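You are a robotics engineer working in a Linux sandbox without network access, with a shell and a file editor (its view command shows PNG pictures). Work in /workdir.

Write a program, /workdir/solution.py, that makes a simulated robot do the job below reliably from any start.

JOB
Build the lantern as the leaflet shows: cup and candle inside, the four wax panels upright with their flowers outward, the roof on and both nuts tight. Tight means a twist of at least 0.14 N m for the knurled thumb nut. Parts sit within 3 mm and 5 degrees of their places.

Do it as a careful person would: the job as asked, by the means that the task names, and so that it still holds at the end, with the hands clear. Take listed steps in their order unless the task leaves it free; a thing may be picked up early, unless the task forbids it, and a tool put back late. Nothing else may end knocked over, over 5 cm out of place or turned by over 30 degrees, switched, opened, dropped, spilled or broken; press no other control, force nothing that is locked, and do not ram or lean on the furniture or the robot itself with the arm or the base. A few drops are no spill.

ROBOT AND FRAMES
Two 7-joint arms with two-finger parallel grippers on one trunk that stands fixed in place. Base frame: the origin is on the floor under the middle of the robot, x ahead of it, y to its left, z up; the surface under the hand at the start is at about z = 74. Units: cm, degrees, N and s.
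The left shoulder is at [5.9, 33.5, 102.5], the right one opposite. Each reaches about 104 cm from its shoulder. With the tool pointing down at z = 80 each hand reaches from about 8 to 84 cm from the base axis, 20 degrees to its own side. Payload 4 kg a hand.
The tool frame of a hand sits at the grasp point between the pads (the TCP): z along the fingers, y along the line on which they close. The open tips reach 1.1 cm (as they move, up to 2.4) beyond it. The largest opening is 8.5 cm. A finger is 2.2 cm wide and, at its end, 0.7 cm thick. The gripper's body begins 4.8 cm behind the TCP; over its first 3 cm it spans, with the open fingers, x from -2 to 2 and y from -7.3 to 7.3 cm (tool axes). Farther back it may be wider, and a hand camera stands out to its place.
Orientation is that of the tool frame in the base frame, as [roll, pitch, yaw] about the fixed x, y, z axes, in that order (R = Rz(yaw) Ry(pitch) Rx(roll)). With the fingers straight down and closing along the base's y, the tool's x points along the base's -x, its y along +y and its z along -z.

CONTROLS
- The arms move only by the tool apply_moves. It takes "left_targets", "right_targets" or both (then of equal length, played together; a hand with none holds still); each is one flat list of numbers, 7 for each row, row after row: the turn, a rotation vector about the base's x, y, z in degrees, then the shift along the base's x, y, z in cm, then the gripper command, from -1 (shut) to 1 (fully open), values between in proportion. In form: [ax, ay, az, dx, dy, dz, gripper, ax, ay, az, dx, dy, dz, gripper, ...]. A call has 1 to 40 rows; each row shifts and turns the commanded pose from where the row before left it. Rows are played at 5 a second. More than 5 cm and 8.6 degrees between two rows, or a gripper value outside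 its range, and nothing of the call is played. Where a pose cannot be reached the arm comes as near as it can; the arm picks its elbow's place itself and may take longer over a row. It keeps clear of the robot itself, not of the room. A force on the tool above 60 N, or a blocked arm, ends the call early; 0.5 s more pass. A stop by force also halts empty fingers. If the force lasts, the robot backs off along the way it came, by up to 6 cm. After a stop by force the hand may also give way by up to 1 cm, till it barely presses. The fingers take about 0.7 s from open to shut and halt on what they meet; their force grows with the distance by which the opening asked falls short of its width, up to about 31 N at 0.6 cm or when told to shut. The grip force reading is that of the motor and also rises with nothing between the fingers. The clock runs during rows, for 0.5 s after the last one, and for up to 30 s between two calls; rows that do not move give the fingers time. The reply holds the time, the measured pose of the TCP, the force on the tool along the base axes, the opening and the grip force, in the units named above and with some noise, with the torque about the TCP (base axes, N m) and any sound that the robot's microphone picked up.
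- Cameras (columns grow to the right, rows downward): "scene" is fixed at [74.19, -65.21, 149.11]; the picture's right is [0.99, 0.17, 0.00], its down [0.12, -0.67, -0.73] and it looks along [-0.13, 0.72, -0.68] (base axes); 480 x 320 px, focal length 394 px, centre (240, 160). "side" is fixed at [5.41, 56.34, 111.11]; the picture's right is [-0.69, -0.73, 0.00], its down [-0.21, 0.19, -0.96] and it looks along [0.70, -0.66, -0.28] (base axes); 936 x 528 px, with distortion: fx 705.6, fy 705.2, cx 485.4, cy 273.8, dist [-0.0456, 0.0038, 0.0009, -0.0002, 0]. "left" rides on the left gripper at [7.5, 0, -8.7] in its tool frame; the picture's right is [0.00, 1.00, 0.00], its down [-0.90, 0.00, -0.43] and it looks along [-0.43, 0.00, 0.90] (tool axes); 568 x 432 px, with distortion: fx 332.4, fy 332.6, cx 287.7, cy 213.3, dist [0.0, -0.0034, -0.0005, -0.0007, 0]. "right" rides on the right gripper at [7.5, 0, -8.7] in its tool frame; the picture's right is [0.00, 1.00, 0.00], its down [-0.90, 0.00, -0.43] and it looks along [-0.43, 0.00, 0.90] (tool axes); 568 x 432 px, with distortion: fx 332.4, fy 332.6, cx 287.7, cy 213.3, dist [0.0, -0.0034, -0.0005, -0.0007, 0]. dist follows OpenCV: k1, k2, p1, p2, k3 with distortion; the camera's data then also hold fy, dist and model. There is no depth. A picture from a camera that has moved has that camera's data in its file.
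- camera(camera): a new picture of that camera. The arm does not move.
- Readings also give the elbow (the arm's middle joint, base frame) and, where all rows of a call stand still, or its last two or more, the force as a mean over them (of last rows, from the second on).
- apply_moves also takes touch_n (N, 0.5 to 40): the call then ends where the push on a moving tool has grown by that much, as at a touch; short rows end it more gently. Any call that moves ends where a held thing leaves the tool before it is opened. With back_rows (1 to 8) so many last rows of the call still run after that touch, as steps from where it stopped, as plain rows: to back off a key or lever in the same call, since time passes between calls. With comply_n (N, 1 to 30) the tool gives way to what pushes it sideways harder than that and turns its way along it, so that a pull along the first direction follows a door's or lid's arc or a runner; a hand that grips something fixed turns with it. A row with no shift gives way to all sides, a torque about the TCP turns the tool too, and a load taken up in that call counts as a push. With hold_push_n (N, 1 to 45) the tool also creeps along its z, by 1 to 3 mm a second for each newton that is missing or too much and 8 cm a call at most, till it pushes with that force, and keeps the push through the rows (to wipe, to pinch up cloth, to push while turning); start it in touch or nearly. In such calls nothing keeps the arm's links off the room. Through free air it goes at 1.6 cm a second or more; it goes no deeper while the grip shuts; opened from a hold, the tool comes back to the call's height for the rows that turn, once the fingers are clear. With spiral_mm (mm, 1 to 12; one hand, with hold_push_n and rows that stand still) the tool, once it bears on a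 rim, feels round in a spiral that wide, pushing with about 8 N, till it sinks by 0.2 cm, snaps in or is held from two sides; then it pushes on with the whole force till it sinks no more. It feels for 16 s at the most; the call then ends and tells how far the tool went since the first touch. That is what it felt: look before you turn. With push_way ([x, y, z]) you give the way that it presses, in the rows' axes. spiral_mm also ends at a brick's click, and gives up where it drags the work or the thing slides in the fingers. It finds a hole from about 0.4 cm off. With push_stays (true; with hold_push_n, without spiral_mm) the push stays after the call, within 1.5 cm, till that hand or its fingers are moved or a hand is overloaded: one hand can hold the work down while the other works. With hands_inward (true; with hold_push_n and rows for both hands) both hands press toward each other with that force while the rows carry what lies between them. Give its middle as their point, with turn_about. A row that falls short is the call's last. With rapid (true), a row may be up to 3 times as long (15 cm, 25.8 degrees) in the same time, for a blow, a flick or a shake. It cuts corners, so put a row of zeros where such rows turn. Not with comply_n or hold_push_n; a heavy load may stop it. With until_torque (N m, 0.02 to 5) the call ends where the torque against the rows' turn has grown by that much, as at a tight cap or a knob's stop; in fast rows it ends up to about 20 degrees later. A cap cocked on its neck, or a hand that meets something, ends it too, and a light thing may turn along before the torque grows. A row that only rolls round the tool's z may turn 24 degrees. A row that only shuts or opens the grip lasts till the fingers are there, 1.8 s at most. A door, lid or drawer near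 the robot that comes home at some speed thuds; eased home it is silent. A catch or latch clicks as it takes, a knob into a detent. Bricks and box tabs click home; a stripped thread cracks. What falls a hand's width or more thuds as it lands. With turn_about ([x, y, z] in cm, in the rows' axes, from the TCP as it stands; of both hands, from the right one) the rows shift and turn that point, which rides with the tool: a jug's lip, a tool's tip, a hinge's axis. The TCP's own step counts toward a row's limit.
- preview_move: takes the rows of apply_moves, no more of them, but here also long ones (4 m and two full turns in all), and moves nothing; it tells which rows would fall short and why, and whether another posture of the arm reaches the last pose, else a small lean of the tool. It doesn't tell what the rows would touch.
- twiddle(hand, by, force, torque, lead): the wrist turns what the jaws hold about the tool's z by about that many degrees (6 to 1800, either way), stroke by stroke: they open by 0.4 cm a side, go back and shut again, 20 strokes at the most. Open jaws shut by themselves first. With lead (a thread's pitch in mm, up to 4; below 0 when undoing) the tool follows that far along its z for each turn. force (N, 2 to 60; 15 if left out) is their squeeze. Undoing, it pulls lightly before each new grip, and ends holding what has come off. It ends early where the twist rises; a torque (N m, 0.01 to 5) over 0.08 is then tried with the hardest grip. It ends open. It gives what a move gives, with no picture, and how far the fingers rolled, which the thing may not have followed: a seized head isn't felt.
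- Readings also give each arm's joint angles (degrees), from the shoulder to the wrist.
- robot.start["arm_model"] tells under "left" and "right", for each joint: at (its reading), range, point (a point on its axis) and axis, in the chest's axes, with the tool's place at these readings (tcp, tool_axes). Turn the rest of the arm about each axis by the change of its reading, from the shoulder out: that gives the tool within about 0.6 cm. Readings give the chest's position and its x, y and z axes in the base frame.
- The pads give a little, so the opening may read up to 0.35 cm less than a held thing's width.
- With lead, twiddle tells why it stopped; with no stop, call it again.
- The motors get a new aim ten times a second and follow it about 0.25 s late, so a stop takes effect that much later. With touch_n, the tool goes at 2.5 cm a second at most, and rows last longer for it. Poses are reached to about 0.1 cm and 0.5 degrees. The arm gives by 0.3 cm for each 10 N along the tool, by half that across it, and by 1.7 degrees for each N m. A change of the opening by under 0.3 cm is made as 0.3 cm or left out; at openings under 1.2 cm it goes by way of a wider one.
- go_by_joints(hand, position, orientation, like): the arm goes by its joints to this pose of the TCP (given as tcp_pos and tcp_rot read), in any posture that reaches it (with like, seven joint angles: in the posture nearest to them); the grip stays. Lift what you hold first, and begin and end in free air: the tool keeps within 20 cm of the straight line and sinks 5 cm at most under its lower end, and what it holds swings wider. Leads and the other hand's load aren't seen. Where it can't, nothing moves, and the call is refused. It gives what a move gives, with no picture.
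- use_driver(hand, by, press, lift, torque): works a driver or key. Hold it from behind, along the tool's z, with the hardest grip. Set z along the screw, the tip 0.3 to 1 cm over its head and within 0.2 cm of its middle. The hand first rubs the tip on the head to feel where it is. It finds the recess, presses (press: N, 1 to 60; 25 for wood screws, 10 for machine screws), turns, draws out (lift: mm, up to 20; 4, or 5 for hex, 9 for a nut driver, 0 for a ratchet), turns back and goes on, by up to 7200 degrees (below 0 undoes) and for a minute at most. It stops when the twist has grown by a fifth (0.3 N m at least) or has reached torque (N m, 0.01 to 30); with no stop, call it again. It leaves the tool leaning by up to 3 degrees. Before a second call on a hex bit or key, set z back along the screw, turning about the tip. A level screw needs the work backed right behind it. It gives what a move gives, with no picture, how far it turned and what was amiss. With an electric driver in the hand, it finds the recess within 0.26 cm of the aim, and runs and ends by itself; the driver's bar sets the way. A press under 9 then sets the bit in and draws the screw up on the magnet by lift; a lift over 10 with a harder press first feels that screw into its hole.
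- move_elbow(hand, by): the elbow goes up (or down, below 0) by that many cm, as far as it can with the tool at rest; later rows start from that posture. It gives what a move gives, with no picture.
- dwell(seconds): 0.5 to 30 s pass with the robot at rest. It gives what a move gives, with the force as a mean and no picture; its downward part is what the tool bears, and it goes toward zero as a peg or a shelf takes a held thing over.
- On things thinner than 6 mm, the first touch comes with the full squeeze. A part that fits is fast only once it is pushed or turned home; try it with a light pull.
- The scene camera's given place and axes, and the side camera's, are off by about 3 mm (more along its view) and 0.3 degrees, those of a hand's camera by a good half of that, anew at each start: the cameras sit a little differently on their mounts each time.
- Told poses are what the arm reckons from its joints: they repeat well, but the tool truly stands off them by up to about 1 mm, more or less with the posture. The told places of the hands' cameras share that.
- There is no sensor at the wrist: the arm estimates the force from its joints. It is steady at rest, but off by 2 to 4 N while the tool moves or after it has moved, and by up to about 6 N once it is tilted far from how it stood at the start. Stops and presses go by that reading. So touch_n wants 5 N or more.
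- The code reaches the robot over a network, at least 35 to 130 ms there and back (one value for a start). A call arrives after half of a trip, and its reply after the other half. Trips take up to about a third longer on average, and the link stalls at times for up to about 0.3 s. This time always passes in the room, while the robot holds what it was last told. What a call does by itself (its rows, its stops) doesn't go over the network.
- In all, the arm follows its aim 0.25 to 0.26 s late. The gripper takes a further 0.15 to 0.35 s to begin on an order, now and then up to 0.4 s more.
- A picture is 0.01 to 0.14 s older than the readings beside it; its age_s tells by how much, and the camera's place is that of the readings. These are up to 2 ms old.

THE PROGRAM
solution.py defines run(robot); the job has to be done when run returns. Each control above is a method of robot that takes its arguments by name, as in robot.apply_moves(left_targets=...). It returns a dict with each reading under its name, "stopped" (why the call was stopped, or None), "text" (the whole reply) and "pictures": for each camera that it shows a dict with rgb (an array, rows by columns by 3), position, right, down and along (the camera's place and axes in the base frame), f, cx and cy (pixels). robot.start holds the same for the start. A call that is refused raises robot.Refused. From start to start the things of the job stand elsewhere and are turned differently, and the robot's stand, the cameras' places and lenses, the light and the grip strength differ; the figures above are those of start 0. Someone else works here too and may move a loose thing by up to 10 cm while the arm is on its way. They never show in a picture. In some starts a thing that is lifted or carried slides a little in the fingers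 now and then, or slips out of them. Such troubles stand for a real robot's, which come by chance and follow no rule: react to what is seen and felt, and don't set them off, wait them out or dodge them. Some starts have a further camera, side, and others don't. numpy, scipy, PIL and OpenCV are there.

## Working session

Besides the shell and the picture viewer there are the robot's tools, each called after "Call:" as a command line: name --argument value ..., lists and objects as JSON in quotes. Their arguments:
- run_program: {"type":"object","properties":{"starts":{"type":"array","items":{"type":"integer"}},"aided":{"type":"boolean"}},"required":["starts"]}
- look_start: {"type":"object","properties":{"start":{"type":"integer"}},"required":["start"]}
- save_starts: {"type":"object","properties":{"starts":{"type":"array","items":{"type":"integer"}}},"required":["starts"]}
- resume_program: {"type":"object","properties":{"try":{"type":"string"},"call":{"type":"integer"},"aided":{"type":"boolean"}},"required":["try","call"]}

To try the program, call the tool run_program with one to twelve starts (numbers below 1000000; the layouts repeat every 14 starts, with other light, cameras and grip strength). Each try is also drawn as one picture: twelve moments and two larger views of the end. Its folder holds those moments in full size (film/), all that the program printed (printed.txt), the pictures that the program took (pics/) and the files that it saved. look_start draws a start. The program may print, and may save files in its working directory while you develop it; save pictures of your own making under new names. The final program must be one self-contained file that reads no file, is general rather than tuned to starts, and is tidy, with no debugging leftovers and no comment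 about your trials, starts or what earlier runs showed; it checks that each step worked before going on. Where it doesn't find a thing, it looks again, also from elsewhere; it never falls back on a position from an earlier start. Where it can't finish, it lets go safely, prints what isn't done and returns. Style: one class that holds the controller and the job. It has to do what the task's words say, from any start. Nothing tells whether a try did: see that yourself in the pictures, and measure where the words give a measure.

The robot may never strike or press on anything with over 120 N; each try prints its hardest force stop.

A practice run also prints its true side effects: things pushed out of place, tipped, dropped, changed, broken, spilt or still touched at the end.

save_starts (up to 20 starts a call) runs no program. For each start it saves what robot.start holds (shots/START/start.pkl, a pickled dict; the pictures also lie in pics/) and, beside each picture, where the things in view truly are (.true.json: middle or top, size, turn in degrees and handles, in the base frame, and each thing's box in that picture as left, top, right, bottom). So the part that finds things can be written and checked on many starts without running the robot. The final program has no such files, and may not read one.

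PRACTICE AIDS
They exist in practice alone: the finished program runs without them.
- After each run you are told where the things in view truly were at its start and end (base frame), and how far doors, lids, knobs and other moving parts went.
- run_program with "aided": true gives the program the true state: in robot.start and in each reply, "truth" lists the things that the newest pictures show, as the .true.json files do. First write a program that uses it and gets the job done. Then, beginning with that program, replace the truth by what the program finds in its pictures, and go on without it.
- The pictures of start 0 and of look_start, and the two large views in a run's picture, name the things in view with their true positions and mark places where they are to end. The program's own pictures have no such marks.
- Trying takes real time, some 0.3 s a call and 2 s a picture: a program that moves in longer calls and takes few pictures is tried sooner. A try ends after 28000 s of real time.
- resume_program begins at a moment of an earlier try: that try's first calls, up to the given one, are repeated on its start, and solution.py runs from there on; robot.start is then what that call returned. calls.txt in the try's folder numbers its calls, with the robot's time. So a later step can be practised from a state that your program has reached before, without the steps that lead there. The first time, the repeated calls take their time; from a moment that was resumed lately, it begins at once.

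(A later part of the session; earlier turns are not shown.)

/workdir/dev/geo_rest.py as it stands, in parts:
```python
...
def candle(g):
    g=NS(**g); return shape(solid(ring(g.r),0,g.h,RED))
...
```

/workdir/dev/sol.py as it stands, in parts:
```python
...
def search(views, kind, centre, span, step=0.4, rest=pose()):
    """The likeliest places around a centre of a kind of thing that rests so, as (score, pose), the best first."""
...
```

```bash
cd /workdir; cat > dev/verify.py <<'E'
"""Checks end states copied from run_program's printed truth: start; frame; cup; candle; 4 panels; roof; 2 nuts (x y z yaw)."""
import sys, numpy as np
for line in open(sys.argv[1]):
    if not line.strip(): continue
    s, *items = line.split(';')
    F, cup, candle, *rest = [np.array(list(map(float, i.split()))) for i in items]
    panels, roof, nuts = rest[:4], rest[4], rest[5:]
    c, sn = np.cos(np.radians(F[3])), np.sin(np.radians(F[3]))
    loc = lambda p: np.array([[c, sn], [-sn, c]]) @ (p[:2] - F[:2])
    wrap = lambda a, m=360: (a + m / 2) % m - m / 2
    e = dict(cup=np.hypot(np.linalg.norm(loc(cup)), cup[2] - 76.0), candle=np.hypot(np.linalg.norm(loc(candle)), candle[2] - 77.8),
             roof=np.hypot(np.linalg.norm(loc(roof)), roof[2] - 85.0))
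    pe, pa, sides = [], [], set()
    for p in panels:
        l = loc(p); q = int(round(np.degrees(np.arctan2(l[1], l[0])) / 90)) % 4; sides.add(q)
        pe.append(np.hypot(np.linalg.norm(l - 4.4 * np.array([np.cos(q * np.pi / 2), np.sin(q * np.pi / 2)])), p[2] - 79))
        pa.append(abs(wrap(p[3] - F[3] - 90 * q - 90)))
    ne = [np.hypot(np.linalg.norm(loc(n) - 4.6 * np.sign(loc(n))), n[2] - 83.8) for n in nuts]
    ra = abs(wrap(roof[3] - F[3], 180))
    ok = max(*e.values(), *pe, *ne) <= 0.3 and max(*pa, ra) <= 5 and len(sides) == 4 and np.linalg.norm(nuts[0][:2] - nuts[1][:2]) > 12
    print(s, 'OK ' if ok else 'BAD', *[f'{k} {v:.2f}' for k, v in e.items()], f'panel {max(pe):.2f}/{max(pa):.0f}deg roof {ra:.0f}deg nut {max(ne):.2f}')
E
cat > dev/t050.txt <<'E'
340;64.1 9.4 79 129;64.2 9.4 76.0 0;64.2 9.3 77.8 0;61.4 12.8 79 -141;67.6 12.0 79 128;60.7 6.7 79 -52;66.9 5.9 79 39;64.2 9.4 85 129;70.6 8.6 83.8 0;57.6 10.1 83.8 0
341;58.7 -5.4 79 166;58.8 -5.4 76.0 0;58.9 -5.3 77.8 0;54.4 -4.3 79 -104;59.8 -1.1 79 166;57.6 -9.7 79 -14;63.0 -6.5 79 75;58.7 -5.4 85 -14;53.1 -8.7 83.8 0;64.3 -2.1 83.8 0
342;59.8 3.0 79 -142;59.8 3.0 76.0 0;59.9 3.0 77.8 0;57.1 6.4 79 -142;63.2 5.7 79 128;62.5 -0.5 79 38;56.4 0.2 79 -52;59.8 2.9 85 -142;60.5 9.4 83.8 0;59.0 -3.5 83.8 0
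343;64.8 11.6 79 -143;64.8 11.5 76.0 0;64.8 11.5 77.8 0;61.2 8.9 79 -53;62.1 15.0 79 -143;68.2 14.2 79 127;67.4 8.0 79 37;64.8 11.6 85 37;65.6 18.0 83.8 0;63.9 5.1 83.8 0
344;57.6 0.9 79 82;57.7 0.9 76.0 0;57.7 1.0 77.8 0;53.3 1.5 79 -98;62.0 0.3 79 82;58.3 5.2 79 172;57.0 -3.4 79 -8;57.7 1.0 85 -98;61.6 -4.3 83.8 0;53.7 6.1 83.8 0
345;43.3 -6.8 79 -133;43.4 -6.8 76.0 0;43.3 -6.9 77.8 0;46.3 -3.6 79 137;40.1 -3.8 79 -133;46.6 -9.8 79 47;40.4 -10.1 79 -43;43.3 -6.8 85 -133;43.1 -0.3 83.8 0;43.6 -13.3 83.8 0
346;64.0 12.4 79 -55;64.0 12.4 76.0 0;64.0 12.4 77.8 0;60.4 9.9 79 -56;67.5 14.9 79 124;66.4 8.7 79 35;61.5 16.0 79 -145;64.0 12.3 85 -56;57.6 13.6 83.8 0;70.3 11.2 83.8 0
347;60.8 4.1 79 -115;60.9 4.1 76.0 0;60.9 4.1 77.8 0;62.7 8.1 79 155;64.8 2.2 79 65;59.0 0.1 79 -25;56.8 5.9 79 -115;60.8 4.2 85 -115;58.6 10.2 83.8 0;63.1 -2.0 83.8 0
348;60.9 4.2 79 45;60.9 4.2 76.0 0;61.0 4.2 77.8 0;57.8 1.1 79 -45;64.1 7.2 79 135;64.0 1.0 79 45;57.9 7.3 79 -135;60.9 4.2 85 44;60.9 -2.3 83.8 0;60.9 10.7 83.8 0
349;56.0 -13.8 79 39;56.1 -13.8 76.0 0;56.1 -13.7 77.8 0;58.8 -17.2 79 39;52.6 -16.5 79 -51;53.3 -10.4 79 -141;59.5 -11.0 79 129;56.1 -13.8 85 39;55.3 -20.3 83.8 0;56.7 -7.3 83.8 0
350;60.6 6.6 79 -132;60.6 6.6 76.0 0;60.6 6.7 77.8 0;57.7 3.3 79 -42;63.8 3.6 79 48;57.3 9.5 79 -132;63.4 9.8 79 138;60.7 6.6 85 -132;60.2 13.0 83.8 0;61.0 0.1 83.8 0
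351;57.8 -1.5 79 137;57.8 -1.4 76.0 0;57.9 -1.4 77.8 0;61.1 -4.5 79 47;54.6 1.5 79 -133;60.8 1.8 79 137;54.9 -4.7 79 -43;57.8 -1.4 85 137;64.3 -1.2 83.8 0;51.3 -1.7 83.8 0
E
python dev/verify.py dev/t050.txt; grep -n twiddle runs/050_start343/calls.txt | cut -c1-260
```

```text
340 OK  cup 0.10 candle 0.14 roof 0.10 panel 0.19/1deg roof 0deg nut 0.12
341 OK  cup 0.10 candle 0.22 roof 0.00 panel 0.05/1deg roof 0deg nut 0.06
342 OK  cup 0.00 candle 0.10 roof 0.10 panel 0.11/0deg roof 0deg nut 0.11
343 OK  cup 0.10 candle 0.10 roof 0.00 panel 0.13/0deg roof 0deg nut 0.11
344 OK  cup 0.10 candle 0.14 roof 0.14 panel 0.10/0deg roof 0deg nut 0.09
345 OK  cup 0.10 candle 0.10 roof 0.00 panel 0.13/0deg roof 0deg nut 0.07
346 OK  cup 0.00 candle 0.00 roof 0.10 panel 0.16/1deg roof 1deg nut 0.13
347 OK  cup 0.10 candle 0.10 roof 0.10 panel 0.06/0deg roof 0deg nut 0.08
348 OK  cup 0.00 candle 0.10 roof 0.00 panel 0.14/0deg roof 1deg nut 0.01
349 OK  cup 0.10 candle 0.14 roof 0.10 panel 0.09/0deg roof 0deg nut 0.04
350 OK  cup 0.00 candle 0.10 roof 0.10 panel 0.16/0deg roof 0deg nut 0.11
351 OK  cup 0.10 candle 0.14 roof 0.10 panel 0.10/0deg roof 0deg nut 0.07
455:455 901.8 s twiddle
456:456 972.8 s twiddle
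457:457 1022.7 s twiddle
458:458 1034.6 s twiddle
495:495 1146.8 s twiddle
496:496 1216.9 s twiddle
497:497 1266.5 s twiddle
498:498 1277.8 s twiddle
```

View /workdir/runs/050_start343/film.png

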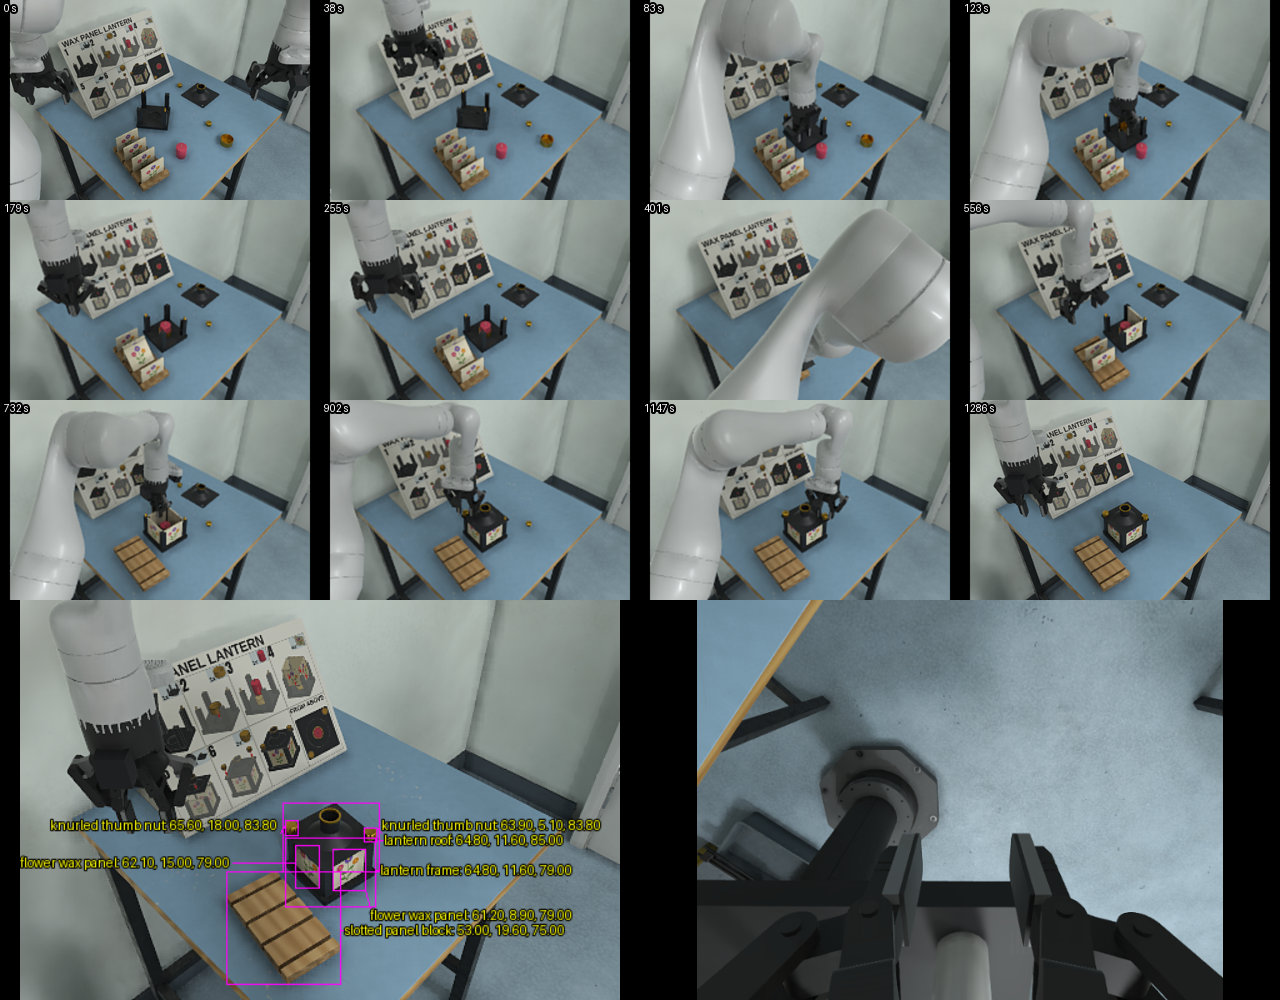

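```bash
cd /workdir; cat dev/pics.py; ls runs/050_start343/pics | grep png | tail -30 | tr '\n' ' '; echo; grep -h -i "twiddle" runs/041_start32[0-3]/log.txt | cut -c1-330 | head -12; for s in 340 341 342 343 344 345 346 347 348 349 350 351; do echo -n "$s:$(grep -c twiddle runs/050_start$s/calls.txt) "; done
```

```text
"""pics.py RUN first last [x y z] : sheet of a run's own pictures, cropped round a point"""
import sys,glob,json,numpy as np,cv2
from PIL import Image
d=sorted(glob.glob(f'/workdir/runs/{sys.argv[1]}*'))[0]
fs=[f for f in sorted(glob.glob(d+'/pics/*.png')) if int(f.split('/')[-1][:3])>0]
idx=eval(sys.argv[2]); P=np.array(eval(sys.argv[3])) if len(sys.argv)>3 else None; R=float(sys.argv[4]) if len(sys.argv)>4 else 9
ims=[]
for f in fs:
    k=int(f.split('/')[-1][:3])
    if k not in idx: continue
    im=np.array(Image.open(f).convert('RGB')); j=json.load(open(f[:-4]+'.json'))
    if P is not None:
        v=P-j['position']; z=v@j['along']; u=j['cx']+j['f']*(v@j['right'])/z; w=j['cy']+j['f']*(v@j['down'])/z; r=j['f']*R/z
        if z<0 or not(0<u<im.shape[1] and 0<w<im.shape[0]): continue
        im=cv2.warpAffine(im,np.array([[120/r,0,120-120/r*u],[0,120/r,120-120/r*w]]),(240,240),flags=cv2.INTER_CUBIC)
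    else: im=cv2.resize(im,(316,240))
    cv2.putText(im,f.split('/')[-1][:5],(3,16),0,.55,(255,255,0),2); ims.append(im)
nc=6 if P is not None else 4
while len(ims)%nc: ims.append(np.zeros_like(ims[0]))
Image.fromarray(np.vstack([np.hstack(ims[i:i+nc]) for i in range(0,len(ims),nc)])).save('/tmp/a.png'); print(len(ims),len(fs))
405_left.png 408_left.png 410_left.png 413_left.png 415_left.png 421_left.png 432_left.png 434_left.png 438_right.png 440_right.png 454_left.png 456_left.png 462_left.png 464_left.png 472_left.png 474_left.png 477_left.png 479_left.png 490_left.png 492_left.png 500_left.png 515_left.png 517_left.png 521_right.png 523_right.png 534_left.png 536_left.png 542_left.png 557_left.png 560_left.png 
340:8 341:8 342:8 343:8 344:8 345:8 346:8 347:8 348:8 349:8 350:8 351:10 
```

```bash
cd /workdir; python dev/pics.py 050_start343 "range(490,700)" "[64.8,11.6,79]" 9; grep -n -i "twiddle\|torque" dev/harness.py | head -5; grep -h -i -A3 "> tighten" runs/041_start320/log.txt runs/041_start321/log.txt | cut -c1-330 | head -14; grep twiddle runs/050_start351/calls.txt
```

```text
12 143
  > tighten left
    #257 apply l n1 t410.4 p[56.67, -7.33, 86.75] r[-179.7, -0.1, -51.3] F[1.2, 1.8, -0.2] w2.94 g0.1 J3,7 -13.0,7.1  
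    #258 apply l n2 t411.4 p[56.63, -7.28, 85.96] r[-179.7, -0.1, -51.3] F[-0.8, 1.6, 0.1] w2.94 g0.0 J3,7 -12.9,7.0  
    #259 twidd l n0 t472.7 p[56.67, -7.31, 85.89] r[-179.6, 0.4, 148.1] F[1.3, 0.2, -1.4] w3.13 g0.0 J3,7 -39.4,156.8  
--
  > tighten right
    #605 twidd r n0 t1342.1 p[55.33, -20.26, 86.3] r[-179.3, 0.1, 169.8] F[1.0, 1.4, -1.0] w3.19 g0.0 J3,7 49.1,-175.2  
        TEXT fingers rolled: 950.0 | strokes: 6
    #606 twidd r n0 t1413.5 p[55.3, -20.27, 86.04] r[-180.0, -0.8, 170.0] F[-0.6, 0.4, -0.5] w3.16 g0.1 J3,7 48.9,-174.1  
245 474.0 s twiddle
246 545.0 s twiddle
247 593.1 s twiddle
248 602.7 s twiddle
249 613.8 s twiddle
287 726.5 s twiddle
288 797.5 s twiddle
289 844.9 s twiddle
290 869.9 s twiddle
291 886.8 s twiddle
```

View /tmp/a.png

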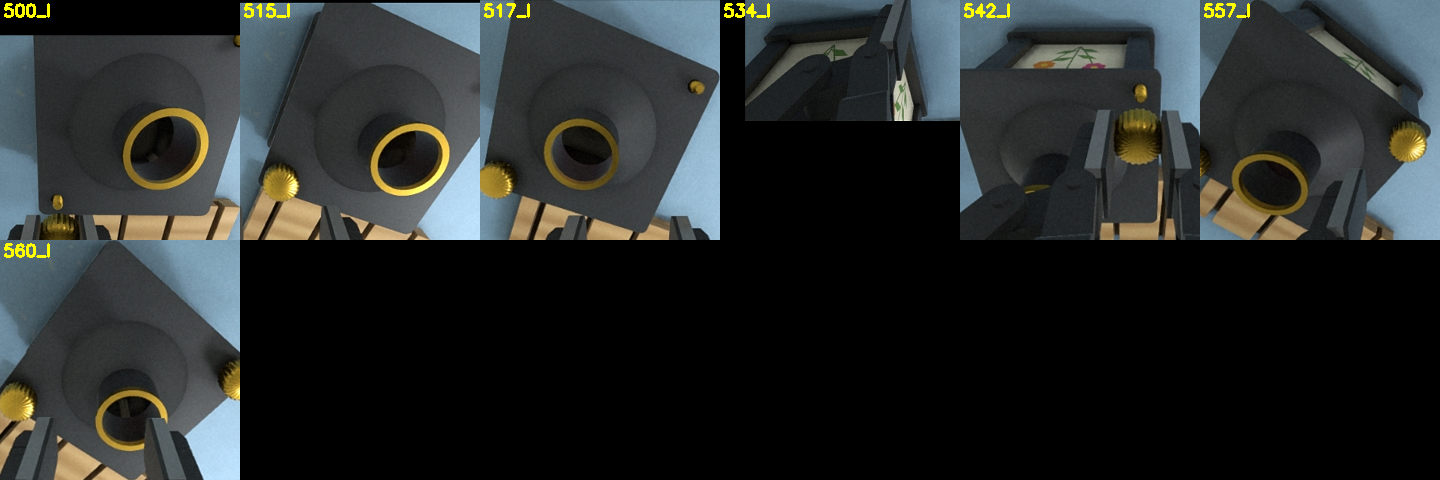

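```bash
cd /workdir; python dev/pics.py 050_start343 "range(375,435)" "[64.8,11.6,79]" 8; grep -h -A1 "twidd" runs/041_start32[1-4]/log.txt | grep -v "^--" | sed -E 's/p\[.*J3,7 [^ ]+//' | cut -c1-260 | head -34
```

```text
18 143
    #259 twidd l n0 t472.7   
        TEXT fingers rolled: 880.0 | strokes: 6
    #260 twidd l n0 t543.5   
        TEXT fingers rolled: 900.0 | strokes: 6
    #261 twidd l n0 t592.1  the twist at the wrist rose to the torque asked for 
        TEXT fingers rolled: 373.0 | strokes: 5 | stopped: the twist at the wrist rose to the torque asked for
    #262 twidd l n0 t603.4  the twist at the wrist rose to the torque asked for 
        TEXT fingers rolled: 2.0 | strokes: 2 | stopped: the twist at the wrist rose to the torque asked for
    #605 twidd r n0 t1342.1   
        TEXT fingers rolled: 950.0 | strokes: 6
    #606 twidd r n0 t1413.5   
        TEXT fingers rolled: 900.0 | strokes: 6
    #607 twidd r n0 t1452.8  the twist at the wrist rose to the torque asked for 
        TEXT fingers rolled: 321.0 | strokes: 4 | stopped: the twist at the wrist rose to the torque asked for
    #608 twidd r n0 t1464.5  the twist at the wrist rose to the torque asked for 
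        TEXT fingers rolled: 1.0 | strokes: 2 | stopped: the twist at the wrist rose to the torque asked for
    #282 twidd r n0 t535.1   
        TEXT fingers rolled: 910.0 | strokes: 6
    #283 twidd r n0 t606.4   
        TEXT fingers rolled: 900.0 | strokes: 6
    #284 twidd r n0 t654.7  the twist at the wrist rose to the torque asked for 
        TEXT fingers rolled: 361.0 | strokes: 5 | stopped: the twist at the wrist rose to the torque asked for
    #285 twidd r n0 t666.2  the twist at the wrist rose to the torque asked for 
        TEXT fingers rolled: 2.0 | strokes: 2 | stopped: the twist at the wrist rose to the torque asked for
    #320 twidd l n0 t774.5   
        TEXT fingers rolled: 890.0 | strokes: 6
    #321 twidd l n0 t845.5   
        TEXT fingers rolled: 890.0 | strokes: 6
    #322 twidd l n0 t894.9  the twist at the wrist rose to the torque asked for 
        TEXT fingers rolled: 384.0 | strokes: 5 | stopped: the twist at the wrist rose to the torque asked for
    #323 twidd l n0 t906.6  the twist at the wrist rose to the torque asked for 
        TEXT fingers rolled: 2.0 | strokes: 2 | stopped: the twist at the wrist rose to the torque asked for
    #291 twidd l n0 t539.3   
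        TEXT fingers rolled: 910.0 | strokes: 6
```

View /tmp/a.png

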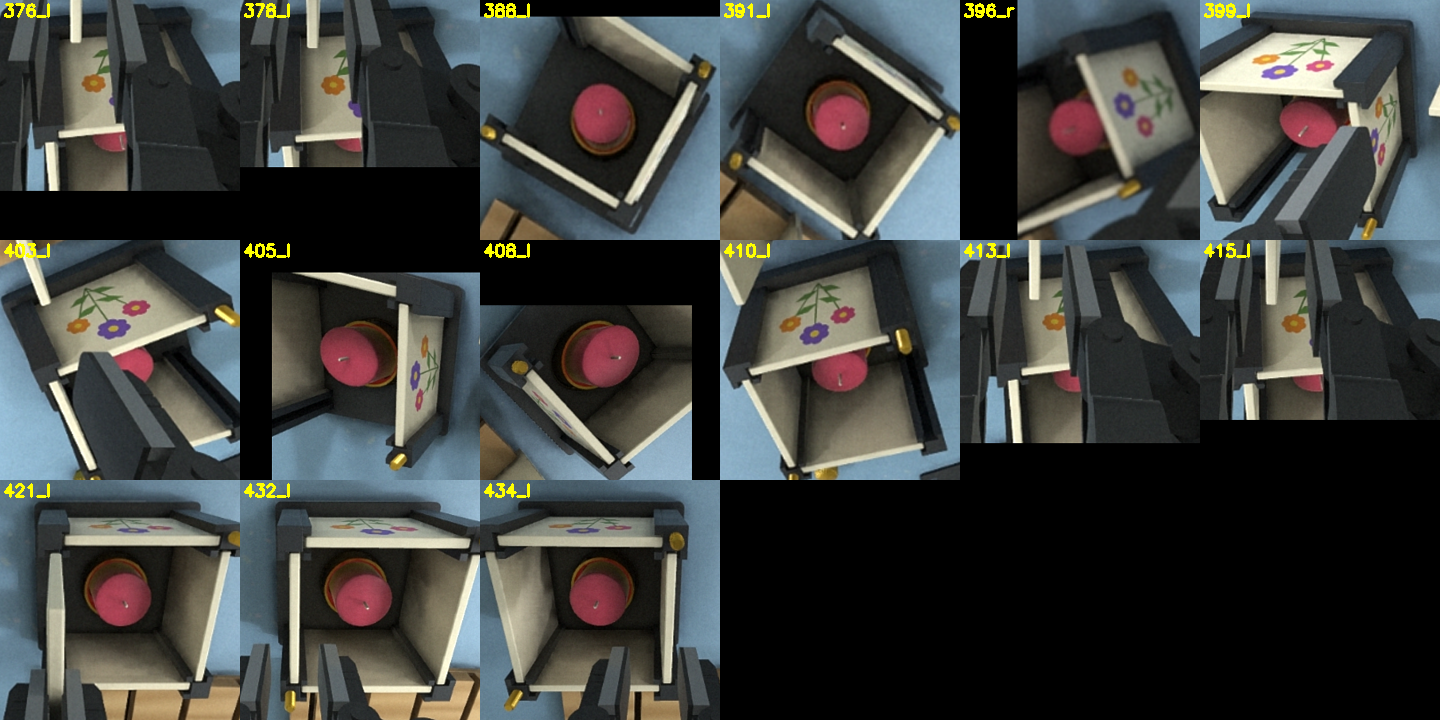

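```bash
cd /workdir; python - <<'E'
import glob,re,collections
cnt=collections.Counter(); ex=[]
for f in sorted(glob.glob('runs/0[1-4]*/log.txt')):
    L=open(f).read().split('\n'); seq=[]
    for i,l in enumerate(L):
        if 'twidd' in l and i+1<len(L): seq.append((re.search(r' t(\S+)',l).group(1),L[i+1].strip()[5:]))
        elif l.startswith('  > let_go') and seq:
            key=''.join('T' if 'torque' in s else 'x' if 'stopped' in s else '-' for _,s in seq); cnt[key]+=1
            if not key.endswith('TT'): ex.append((f,seq[-3:]))
            seq=[]
print(cnt)
for f,s in ex[-8:]:
    print(f)
    for t,x in s: print('   ',t,x[:200])
E
```

```text
Counter({'--TT': 173, '--T-T': 10, 'T-T': 2, '-----': 1, '--TTTT': 1})
runs/020_start253/log.txt
    widd fingers rolled: 322.0 | strokes: 4 | stopped: the twist at the wrist rose to the torque asked for
    widd fingers rolled: 120.0 | strokes: 3
    widd fingers rolled: 1.0 | strokes: 2 | stopped: the twist at the wrist rose to the torque asked for
runs/021_start266/log.txt
    widd fingers rolled: 399.0 | strokes: 5 | stopped: the twist at the wrist rose to the torque asked for
    widd fingers rolled: 120.0 | strokes: 2
    widd fingers rolled: 2.0 | strokes: 2 | stopped: the twist at the wrist rose to the torque asked for
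runs/038_start293/log.txt
    widd fingers rolled: 399.0 | strokes: 5 | stopped: the twist at the wrist rose to the torque asked for
    widd fingers rolled: 120.0 | strokes: 4
    widd fingers rolled: 2.0 | strokes: 2 | stopped: the twist at the wrist rose to the torque asked for
runs/038_start300/log.txt
    widd fingers rolled: 373.0 | strokes: 5 | stopped: the twist at the wrist rose to the torque asked for
    widd fingers rolled: 120.0 | strokes: 3
    widd fingers rolled: 2.0 | strokes: 2 | stopped: the twist at the wrist rose to the torque asked for
runs/038_start300/log.txt
    widd fingers rolled: 389.0 | strokes: 5 | stopped: the twist at the wrist rose to the torque asked for
    widd fingers rolled: 120.0 | strokes: 4
    widd fingers rolled: 2.0 | strokes: 2 | stopped: the twist at the wrist rose to the torque asked for
runs/040_start307/log.txt
    widd fingers rolled: 296.0 | strokes: 4 | stopped: the twist at the wrist rose to the torque asked for
    widd fingers rolled: 120.0 | strokes: 5
    widd fingers rolled: 1.0 | strokes: 2 | stopped: the twist at the wrist rose to the torque asked for
runs/040_start311/log.txt
    widd fingers rolled: 374.0 | strokes: 5 | stopped: the twist at the wrist rose to the torque asked for
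    widd fingers rolled: 120.0 | strokes: 2
    widd fingers rolled: 1.0 | strokes: 2 | stopped: the twist at the wrist rose to the torque asked for
runs/040_start311/log.txt
    widd fingers rolled: 361.0 | strokes: 5 | stopped: the twist at the wrist rose to the torque asked for
    widd fingers rolled: 120.0 | strokes: 2
    widd fingers rolled: 2.0 | strokes: 2 | stopped: the twist at the wrist rose to the torque asked for
```

Call:
run_program --starts '[352,353,354,355,356,357,358,359,360,361,362,363]'

```text
start 352: the program ran to its end; ended at 779 s after 252 calls; force stops 0; side effects: none; picture: runs/051_start352/film.png
truly, at the start (base frame, cm): lantern frame middle [56.0, 0.9, 79.0], turned 135.0 degrees; candle cup middle [62.3, 18.0, 75.1], turned 93.0 degrees; votive candle middle [54.0, -15.1, 76.7], turned 150.0 degrees; flower wax panel middle [39.8, 2.4, 78.2], turned -39.0 degrees; flower wax panel middle [42.8, 6.2, 78.2], turned -39.0 degrees; flower wax panel middle [45.8, 9.9, 78.2], turned -39.0 degrees; flower wax panel middle [48.8, 13.7, 78.2], turned -39.0 degrees; lantern roof middle [70.8, -4.2, 76.3], turned -139.0 degrees; knurled thumb nut middle [59.5, 26.9, 74.8], turned 136.0 degrees; knurled thumb nut middle [65.1, 5.2, 74.8], turned 59.0 degrees; slotted panel block middle [44.3, 8.0, 75.0], turned -39.0 degrees
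truly, at the end (base frame, cm): lantern frame middle [55.7, 0.9, 79.0], turned 132.0 degrees; candle cup middle [55.7, 1.0, 76.0], turned 60.0 degrees; votive candle middle [55.7, 0.9, 77.8], turned 177.0 degrees; flower wax panel middle [59.0, 3.9, 79.0], turned 132.0 degrees; flower wax panel middle [58.6, -2.3, 79.0], turned 42.0 degrees; flower wax panel middle [52.7, 4.2, 79.0], turned -138.0 degrees; flower wax panel middle [52.5, -2.0, 79.0], turned -48.0 degrees; lantern roof middle [55.7, 0.9, 85.0], turned 132.0 degrees; knurled thumb nut middle [49.2, 1.3, 83.8], turned 62.0 degrees; knurled thumb nut middle [62.2, 0.6, 83.8], turned -26.0 degrees; slotted panel block middle [44.2, 8.0, 75.0], turned -39.0 degrees
The lantern is built.

start 353: the program ran to its end; ended at 840 s after 304 calls; force stops 0; side effects: none; picture: runs/051_start353/film.png
truly, at the start (base frame, cm): lantern frame middle [60.0, 0.0, 79.0], turned -58.0 degrees; candle cup middle [71.6, -29.1, 75.1], turned -77.0 degrees; votive candle middle [71.2, 5.1, 76.7], turned 126.0 degrees; flower wax panel middle [49.4, 10.0, 78.2], turned -28.0 degrees; flower wax panel middle [51.7, 14.3, 78.2], turned -28.0 degrees; flower wax panel middle [53.9, 18.5, 78.2], turned -28.0 degrees; flower wax panel middle [56.2, 22.8, 78.2], turned -28.0 degrees; lantern roof middle [79.3, -13.1, 76.3], turned 161.0 degrees; knurled thumb nut middle [34.5, 4.5, 74.8], turned 148.0 degrees; knurled thumb nut middle [46.3, -6.6, 74.8], turned -38.0 degrees; slotted panel block middle [52.8, 16.4, 75.0], turned -28.0 degrees; lantern leaflet middle [84.0, 20.3, 87.3], turned -50.0 degrees
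truly, at the end (base frame, cm): lantern frame middle [56.7, -2.0, 79.0], turned -58.0 degrees; candle cup middle [56.7, -1.9, 76.0], turned -45.0 degrees; votive candle middle [56.8, -2.0, 77.8], turned 82.0 degrees; flower wax panel middle [53.0, -4.3, 79.0], turned -58.0 degrees; flower wax panel middle [58.9, -5.7, 79.0], turned 32.0 degrees; flower wax panel middle [54.3, 1.7, 79.0], turned -148.0 degrees; flower wax panel middle [60.5, 0.3, 79.0], turned 122.0 degrees; lantern roof middle [56.7, -2.0, 85.0], turned 122.0 degrees; knurled thumb nut middle [50.3, -0.5, 83.8], turned 108.0 degrees; knurled thumb nut middle [63.0, -3.4, 83.8], turned -30.0 degrees; slotted panel block middle [52.8, 16.4, 75.0], turned -28.0 degrees; lantern leaflet middle [84.0, 20.3, 87.3], turned -50.0 degrees
Setback: the roof slipped out of the fingers.
The lantern is built.

start 354: the program ran to its end; ended at 891 s after 313 calls; force stops 0; side effects: none; picture: runs/051_start354/film.png
truly, at the start (base frame, cm): lantern frame middle [66.9, 6.8, 79.0], turned 128.0 degrees; candle cup middle [66.1, -8.4, 75.1], turned 90.0 degrees; votive candle middle [74.9, -3.0, 76.7], turned 21.0 degrees; flower wax panel middle [46.4, 14.0, 78.2], turned -48.0 degrees; flower wax panel middle [50.0, 17.3, 78.2], turned -48.0 degrees; flower wax panel middle [53.5, 20.5, 78.2], turned -48.0 degrees; flower wax panel middle [57.1, 23.7, 78.2], turned -48.0 degrees; lantern roof middle [91.1, -4.8, 76.3], turned 160.0 degrees; knurled thumb nut middle [72.1, -22.2, 74.8], turned 72.0 degrees; knurled thumb nut middle [54.2, 5.1, 74.8], turned 155.0 degrees; slotted panel block middle [51.8, 18.9, 75.0], turned -48.0 degrees
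truly, at the end (base frame, cm): lantern frame middle [62.8, 10.2, 79.0], turned 128.0 degrees; candle cup middle [62.9, 10.2, 76.0], turned 83.0 degrees; votive candle middle [62.9, 10.2, 77.8], turned 29.0 degrees; flower wax panel middle [66.3, 12.9, 79.0], turned 128.0 degrees; flower wax panel middle [60.1, 13.6, 79.0], turned -142.0 degrees; flower wax panel middle [65.5, 6.8, 79.0], turned 38.0 degrees; flower wax panel middle [59.4, 7.5, 79.0], turned -52.0 degrees; lantern roof middle [62.9, 10.2, 85.0], turned 128.0 degrees; knurled thumb nut middle [69.3, 9.5, 83.8], turned 42.0 degrees; knurled thumb nut middle [56.4, 11.0, 83.8], turned -151.0 degrees; slotted panel block middle [51.7, 18.9, 75.0], turned -48.0 degrees
The lantern is built.

start 355: the program ran to its end; ended at 779 s after 265 calls; force stops 0; side effects: none; picture: runs/051_start355/film.png
truly, at the start (base frame, cm): lantern frame middle [58.8, -5.4, 79.0], turned 166.0 degrees; candle cup middle [74.8, -13.4, 75.1], turned -21.0 degrees; votive candle middle [81.3, -10.0, 76.7], turned 125.0 degrees; flower wax panel middle [42.1, 5.1, 78.2], turned -62.0 degrees; flower wax panel middle [46.4, 7.4, 78.2], turned -62.0 degrees; flower wax panel middle [50.6, 9.6, 78.2], turned -62.0 degrees; flower wax panel middle [54.9, 11.8, 78.2], turned -62.0 degrees; lantern roof middle [70.9, -33.4, 76.3], turned -38.0 degrees; knurled thumb nut middle [57.7, -21.9, 74.8], turned 84.0 degrees; knurled thumb nut middle [36.5, -2.3, 74.8], turned 171.0 degrees; slotted panel block middle [48.5, 8.5, 75.0], turned -62.0 degrees; lantern leaflet middle [86.3, 10.6, 87.3], turned -41.0 degrees
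truly, at the end (base frame, cm): lantern frame middle [58.7, -5.4, 79.0], turned 166.0 degrees; candle cup middle [58.7, -5.4, 76.0], turned -50.0 degrees; votive candle middle [58.7, -5.3, 77.8], turned 97.0 degrees; flower wax panel middle [63.0, -6.4, 79.0], turned 76.0 degrees; flower wax panel middle [57.6, -9.6, 79.0], turned -14.0 degrees; flower wax panel middle [54.4, -4.4, 79.0], turned -104.0 degrees; flower wax panel middle [59.7, -1.1, 79.0], turned 166.0 degrees; lantern roof middle [58.7, -5.3, 85.0], turned -14.0 degrees; knurled thumb nut middle [53.1, -8.7, 83.8], turned 29.0 degrees; knurled thumb nut middle [64.3, -2.0, 83.8], turned 87.0 degrees; slotted panel block middle [48.5, 8.5, 75.0], turned -62.0 degrees
The lantern is built.

start 356: the program ran to its end; ended at 819 s after 275 calls; force stops 0; side effects: none; picture: runs/051_start356/film.png
truly, at the start (base frame, cm): lantern frame middle [59.8, 3.0, 79.0], turned -142.0 degrees; candle cup middle [70.6, -33.9, 75.1], turned 144.0 degrees; votive candle middle [55.1, -9.6, 76.7], turned 21.0 degrees; flower wax panel middle [46.4, 7.8, 78.2], turned -37.0 degrees; flower wax panel middle [49.3, 11.7, 78.2], turned -37.0 degrees; flower wax panel middle [52.2, 15.5, 78.2], turned -37.0 degrees; flower wax panel middle [55.0, 19.4, 78.2], turned -37.0 degrees; lantern roof middle [74.1, -11.3, 76.3], turned -90.0 degrees; knurled thumb nut middle [52.6, -15.1, 74.8], turned -120.0 degrees; knurled thumb nut middle [66.5, -23.7, 74.8], turned -75.0 degrees; slotted panel block middle [50.7, 13.6, 75.0], turned -37.0 degrees; lantern leaflet middle [78.9, 19.3, 87.3], turned -45.0 degrees
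truly, at the end (base frame, cm): lantern frame middle [59.8, 3.0, 79.0], turned -142.0 degrees; candle cup middle [59.9, 3.1, 76.0], turned -178.0 degrees; votive candle middle [59.9, 3.0, 77.8], turned 21.0 degrees; flower wax panel middle [62.5, -0.4, 79.0], turned 38.0 degrees; flower wax panel middle [57.2, 6.5, 79.0], turned -142.0 degrees; flower wax panel middle [63.3, 5.8, 79.0], turned 128.0 degrees; flower wax panel middle [56.4, 0.3, 79.0], turned -52.0 degrees; lantern roof middle [59.9, 3.0, 85.0], turned -142.0 degrees; knurled thumb nut middle [60.6, 9.5, 83.8], turned -121.0 degrees; knurled thumb nut middle [59.1, -3.4, 83.8], turned -77.0 degrees; slotted panel block middle [50.7, 13.6, 75.0], turned -37.0 degrees; lantern leaflet middle [78.9, 19.3, 87.3], turned -45.0 degrees
Setback: the candle is no longer where it was.
The lantern is built.

start 357: the program ran to its end; ended at 872 s after 305 calls; force stops 0; side effects: none; picture: runs/051_start357/film.png
truly, at the start (base frame, cm): lantern frame middle [73.3, 15.5, 79.0], turned 173.0 degrees; candle cup middle [61.2, -9.4, 75.1], turned 131.0 degrees; votive candle middle [56.1, 6.5, 76.7], turned 137.0 degrees; flower wax panel middle [47.2, 15.6, 78.2], turned -55.0 degrees; flower wax panel middle [51.1, 18.4, 78.2], turned -55.0 degrees; flower wax panel middle [55.1, 21.2, 78.2], turned -55.0 degrees; flower wax panel middle [59.0, 23.9, 78.2], turned -55.0 degrees; lantern roof middle [86.8, -3.5, 76.3], turned -44.0 degrees; knurled thumb nut middle [92.3, 4.7, 74.8], turned -58.0 degrees; knurled thumb nut middle [69.5, -4.5, 74.8], turned 137.0 degrees; slotted panel block middle [53.1, 19.8, 75.0], turned -55.0 degrees
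truly, at the end (base frame, cm): lantern frame middle [67.7, 29.7, 79.0], turned -143.0 degrees; candle cup middle [67.7, 29.8, 76.0], turned -147.0 degrees; votive candle middle [67.8, 29.8, 77.8], turned -155.0 degrees; flower wax panel middle [65.1, 33.2, 79.0], turned -143.0 degrees; flower wax panel middle [70.3, 26.2, 79.0], turned 37.0 degrees; flower wax panel middle [71.3, 32.3, 79.0], turned 127.0 degrees; flower wax panel middle [64.2, 27.1, 79.0], turned -53.0 degrees; lantern roof middle [67.8, 29.7, 85.0], turned 37.0 degrees; knurled thumb nut middle [66.8, 23.3, 83.8], turned -106.0 degrees; knurled thumb nut middle [68.6, 36.2, 83.8], turned 179.0 degrees; slotted panel block middle [53.1, 19.8, 75.0], turned -55.0 degrees
The lantern is built.

start 358: the program ran to its end; ended at 950 s after 355 calls; force stops 0; side effects: none; picture: runs/051_start358/film.png
truly, at the start (base frame, cm): lantern frame middle [66.2, 1.8, 79.0], turned 83.0 degrees; candle cup middle [41.9, 6.2, 75.1], turned 57.0 degrees; votive candle middle [72.1, -22.9, 76.7], turned -30.0 degrees; flower wax panel middle [45.3, 15.9, 78.2], turned -43.0 degrees; flower wax panel middle [48.5, 19.4, 78.2], turned -43.0 degrees; flower wax panel middle [51.8, 22.9, 78.2], turned -43.0 degrees; flower wax panel middle [55.1, 26.4, 78.2], turned -43.0 degrees; lantern roof middle [84.1, -4.1, 76.3], turned -153.0 degrees; knurled thumb nut middle [71.8, 13.6, 74.8], turned -114.0 degrees; knurled thumb nut middle [60.6, 12.0, 74.8], turned 73.0 degrees; slotted panel block middle [50.2, 21.2, 75.0], turned -43.0 degrees
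truly, at the end (base frame, cm): lantern frame middle [58.7, 0.1, 79.0], turned 99.0 degrees; candle cup middle [58.7, 0.1, 76.0], turned 21.0 degrees; votive candle middle [58.8, 0.1, 77.8], turned -36.0 degrees; flower wax panel middle [54.4, -0.7, 79.0], turned -81.0 degrees; flower wax panel middle [59.4, -4.2, 79.0], turned 9.0 degrees; flower wax panel middle [58.0, 4.4, 79.0], turned -171.0 degrees; flower wax panel middle [63.1, 0.8, 79.0], turned 99.0 degrees; lantern roof middle [58.7, 0.1, 85.0], turned -81.0 degrees; knurled thumb nut middle [53.4, 3.9, 83.8], turned -116.0 degrees; knurled thumb nut middle [64.0, -3.7, 83.8], turned 127.0 degrees; slotted panel block middle [50.2, 21.2, 75.0], turned -43.0 degrees
Setback: the frame slipped out of the fingers.
Setback: the panel 2 slipped out of the fingers.
The lantern is built.

start 359: the program ran to its end; ended at 830 s after 266 calls; force stops 0; side effects: none; picture: runs/051_start359/film.png
truly, at the start (base frame, cm): lantern frame middle [61.0, -22.5, 79.0], turned -133.0 degrees; candle cup middle [59.9, -6.6, 75.1], turned 62.0 degrees; votive candle middle [63.1, 6.4, 76.7], turned 1.0 degrees; flower wax panel middle [39.1, 11.1, 78.2], turned -73.0 degrees; flower wax panel middle [43.7, 12.5, 78.2], turned -73.0 degrees; flower wax panel middle [48.3, 13.8, 78.2], turned -73.0 degrees; flower wax panel middle [52.9, 15.2, 78.2], turned -73.0 degrees; lantern roof middle [74.9, -14.1, 76.3], turned -110.0 degrees; knurled thumb nut middle [64.9, -0.5, 74.8], turned 128.0 degrees; knurled thumb nut middle [54.4, -3.7, 74.8], turned 168.0 degrees; slotted panel block middle [46.0, 13.2, 75.0], turned -73.0 degrees; lantern leaflet middle [80.1, 18.0, 87.3], turned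 -39.0 degrees
truly, at the end (base frame, cm): lantern frame middle [44.4, -6.8, 79.0], turned -146.0 degrees; candle cup middle [44.4, -6.8, 76.0], turned 97.0 degrees; votive candle middle [44.4, -6.7, 77.8], turned -27.0 degrees; flower wax panel middle [40.8, -9.3, 79.0], turned -56.0 degrees; flower wax panel middle [42.0, -3.1, 79.0], turned -146.0 degrees; flower wax panel middle [46.9, -10.4, 79.0], turned 34.0 degrees; flower wax panel middle [48.0, -4.3, 79.0], turned 124.0 degrees; lantern roof middle [44.4, -6.8, 85.0], turned 34.0 degrees; knurled thumb nut middle [45.6, -0.4, 83.8], turned 109.0 degrees; knurled thumb nut middle [43.2, -13.2, 83.8], turned 151.0 degrees; slotted panel block middle [46.0, 13.2, 75.0], turned -73.0 degrees; lantern leaflet middle [80.1, 18.0, 87.3], turned -39.0 degrees
The lantern is built.

start 360: the program ran to its end; ended at 1224 s after 469 calls; force stops 0; side effects: none; picture: runs/051_start360/film.png
truly, at the start (base frame, cm): lantern frame middle [69.5, 10.2, 79.0], turned -56.0 degrees; candle cup middle [63.2, -0.3, 75.1], turned 58.0 degrees; votive candle middle [72.3, -19.8, 76.7], turned -61.0 degrees; flower wax panel middle [51.7, 19.2, 78.2], turned -58.0 degrees; flower wax panel middle [55.8, 21.8, 78.2], turned -58.0 degrees; flower wax panel middle [59.8, 24.3, 78.2], turned -58.0 degrees; flower wax panel middle [63.9, 26.9, 78.2], turned -58.0 degrees; lantern roof middle [87.9, -5.8, 76.3], turned -56.0 degrees; knurled thumb nut middle [49.1, 1.6, 74.8], turned -13.0 degrees; knurled thumb nut middle [81.3, 4.2, 74.8], turned -36.0 degrees; slotted panel block middle [57.8, 23.0, 75.0], turned -58.0 degrees
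truly, at the end (base frame, cm): lantern frame middle [64.0, 12.5, 79.0], turned -56.0 degrees; candle cup middle [64.0, 12.5, 76.0], turned 71.0 degrees; votive candle middle [64.0, 12.5, 77.8], turned -87.0 degrees; flower wax panel middle [66.4, 8.9, 79.0], turned 34.0 degrees; flower wax panel middle [61.6, 16.1, 79.0], turned -146.0 degrees; flower wax panel middle [67.6, 14.9, 79.0], turned 124.0 degrees; flower wax panel middle [60.3, 10.1, 79.0], turned -56.0 degrees; lantern roof middle [64.0, 12.4, 85.0], turned 124.0 degrees; knurled thumb nut middle [57.6, 13.7, 83.8], turned 28.0 degrees; knurled thumb nut middle [70.3, 11.3, 83.8], turned -27.0 degrees; slotted panel block middle [57.8, 23.0, 75.0], turned -57.0 degrees
Setback: the cup is no longer where it was.
Setback: the panel 2 slipped out of the fingers.
Setback: the roof slipped out of the fingers.
Setback: stopped in row 1 (left hand): the held thing left the tool; the commanded pose is now the measured one.
Setback: the nut 2 slipped out of the fingers.
The lantern is built.

start 361: the program ran to its end; ended at 812 s after 286 calls; force stops 0; side effects: none; picture: runs/051_start361/film.png
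truly, at the start (base frame, cm): lantern frame middle [67.7, 5.3, 79.0], turned -129.0 degrees; candle cup middle [80.1, -8.3, 75.1], turned 64.0 degrees; votive candle middle [57.6, -13.8, 76.7], turned 85.0 degrees; flower wax panel middle [40.2, -1.7, 78.2], turned -36.0 degrees; flower wax panel middle [43.0, 2.2, 78.2], turned -36.0 degrees; flower wax panel middle [45.9, 6.0, 78.2], turned -36.0 degrees; flower wax panel middle [48.7, 9.9, 78.2], turned -36.0 degrees; lantern roof middle [72.3, -28.7, 76.3], turned -138.0 degrees; knurled thumb nut middle [56.6, -6.3, 74.8], turned 98.0 degrees; knurled thumb nut middle [69.2, -8.1, 74.8], turned -153.0 degrees; slotted panel block middle [44.5, 4.1, 75.0], turned -36.0 degrees; lantern leaflet middle [77.1, 25.7, 87.3], turned -51.0 degrees
truly, at the end (base frame, cm): lantern frame middle [60.8, 4.1, 79.0], turned -115.0 degrees; candle cup middle [60.9, 4.1, 76.0], turned 84.0 degrees; votive candle middle [61.0, 4.2, 77.8], turned 135.0 degrees; flower wax panel middle [62.7, 8.0, 79.0], turned 155.0 degrees; flower wax panel middle [64.8, 2.3, 79.0], turned 65.0 degrees; flower wax panel middle [56.8, 5.9, 79.0], turned -116.0 degrees; flower wax panel middle [58.9, 0.1, 79.0], turned -25.0 degrees; lantern roof middle [60.8, 4.2, 85.0], turned -115.0 degrees; knurled thumb nut middle [58.6, 10.2, 83.8], turned 155.0 degrees; knurled thumb nut middle [63.0, -2.0, 83.8], turned -87.0 degrees; lantern leaflet middle [77.1, 25.7, 87.3], turned -51.0 degrees; slotted panel block middle [44.4, 4.0, 75.0], turned -36.0 degrees
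Setback: the roof is no longer where it was.
The lantern is built.

start 362: the program ran to its end; ended at 896 s after 301 calls; force stops 0; side effects: none; picture: runs/051_start362/film.png
truly, at the start (base frame, cm): lantern frame middle [70.5, 1.1, 79.0], turned 30.0 degrees; candle cup middle [86.8, -17.9, 75.1], turned -159.0 degrees; votive candle middle [55.2, -7.3, 76.7], turned -57.0 degrees; flower wax panel middle [50.6, 13.1, 78.2], turned -36.0 degrees; flower wax panel middle [53.4, 17.0, 78.2], turned -36.0 degrees; flower wax panel middle [56.3, 20.8, 78.2], turned -36.0 degrees; flower wax panel middle [59.1, 24.7, 78.2], turned -36.0 degrees; lantern roof middle [90.3, -4.4, 76.3], turned -28.0 degrees; knurled thumb nut middle [56.6, -13.4, 74.8], turned 119.0 degrees; knurled thumb nut middle [71.9, -15.5, 74.8], turned 112.0 degrees; slotted panel block middle [54.8, 18.9, 75.0], turned -36.0 degrees; lantern leaflet middle [81.4, 30.2, 87.3], turned -51.0 degrees
truly, at the end (base frame, cm): lantern frame middle [62.0, 4.4, 79.0], turned 44.0 degrees; candle cup middle [62.0, 4.3, 76.0], turned -145.0 degrees; votive candle middle [62.0, 4.3, 77.8], turned 2.0 degrees; flower wax panel middle [65.0, 1.2, 79.0], turned 44.0 degrees; flower wax panel middle [58.9, 1.3, 79.0], turned -46.0 degrees; flower wax panel middle [65.1, 7.4, 79.0], turned 134.0 degrees; flower wax panel middle [58.9, 7.5, 79.0], turned -136.0 degrees; lantern roof middle [62.0, 4.4, 85.0], turned 44.0 degrees; knurled thumb nut middle [61.9, -2.2, 83.8], turned 121.0 degrees; knurled thumb nut middle [62.0, 10.9, 83.8], turned 152.0 degrees; slotted panel block middle [54.8, 18.9, 75.0], turned -36.0 degrees; lantern leaflet middle [81.4, 30.2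, 87.3], turned -51.0 degrees
The lantern is built.

start 363: the program ran to its end; ended at 848 s after 297 calls; force stops 0; side effects: none; picture: runs/051_start363/film.png
truly, at the start (base frame, cm): lantern frame middle [56.1, -13.9, 79.0], turned 39.0 degrees; candle cup middle [72.4, -7.3, 75.1], turned 3.0 degrees; votive candle middle [61.3, -1.6, 76.7], turned 10.0 degrees; flower wax panel middle [40.0, 3.4, 78.2], turned -56.0 degrees; flower wax panel middle [44.0, 6.0, 78.2], turned -56.0 degrees; flower wax panel middle [48.0, 8.7, 78.2], turned -56.0 degrees; flower wax panel middle [52.0, 11.4, 78.2], turned -56.0 degrees; lantern roof middle [74.1, -21.6, 76.3], turned 131.0 degrees; knurled thumb nut middle [70.9, 12.7, 74.8], turned -162.0 degrees; knurled thumb nut middle [48.6, 25.9, 74.8], turned 2.0 degrees; slotted panel block middle [46.0, 7.4, 75.0], turned -56.0 degrees
truly, at the end (base frame, cm): lantern frame middle [56.0, -13.9, 79.0], turned 39.0 degrees; candle cup middle [56.1, -13.9, 76.0], turned 72.0 degrees; votive candle middle [56.1, -13.8, 77.8], turned 13.0 degrees; flower wax panel middle [58.8, -17.2, 79.0], turned 39.0 degrees; flower wax panel middle [53.3, -10.4, 79.0], turned -141.0 degrees; flower wax panel middle [59.5, -11.1, 79.0], turned 129.0 degrees; flower wax panel middle [52.6, -16.5, 79.0], turned -52.0 degrees; lantern roof middle [56.0, -13.9, 85.0], turned 38.0 degrees; knurled thumb nut middle [55.3, -20.3, 83.8], turned 153.0 degrees; knurled thumb nut middle [56.8, -7.4, 83.8], turned -64.0 degrees; slotted panel block middle [45.9, 7.3, 75.0], turned -56.0 degrees; lantern leaflet middle [82.6, 24.5, 87.3], turned -50.0 degrees
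Setback: the cup slipped out of the fingers.
Setback: the panel 4 slipped out of the fingers.
The lantern is built.
```

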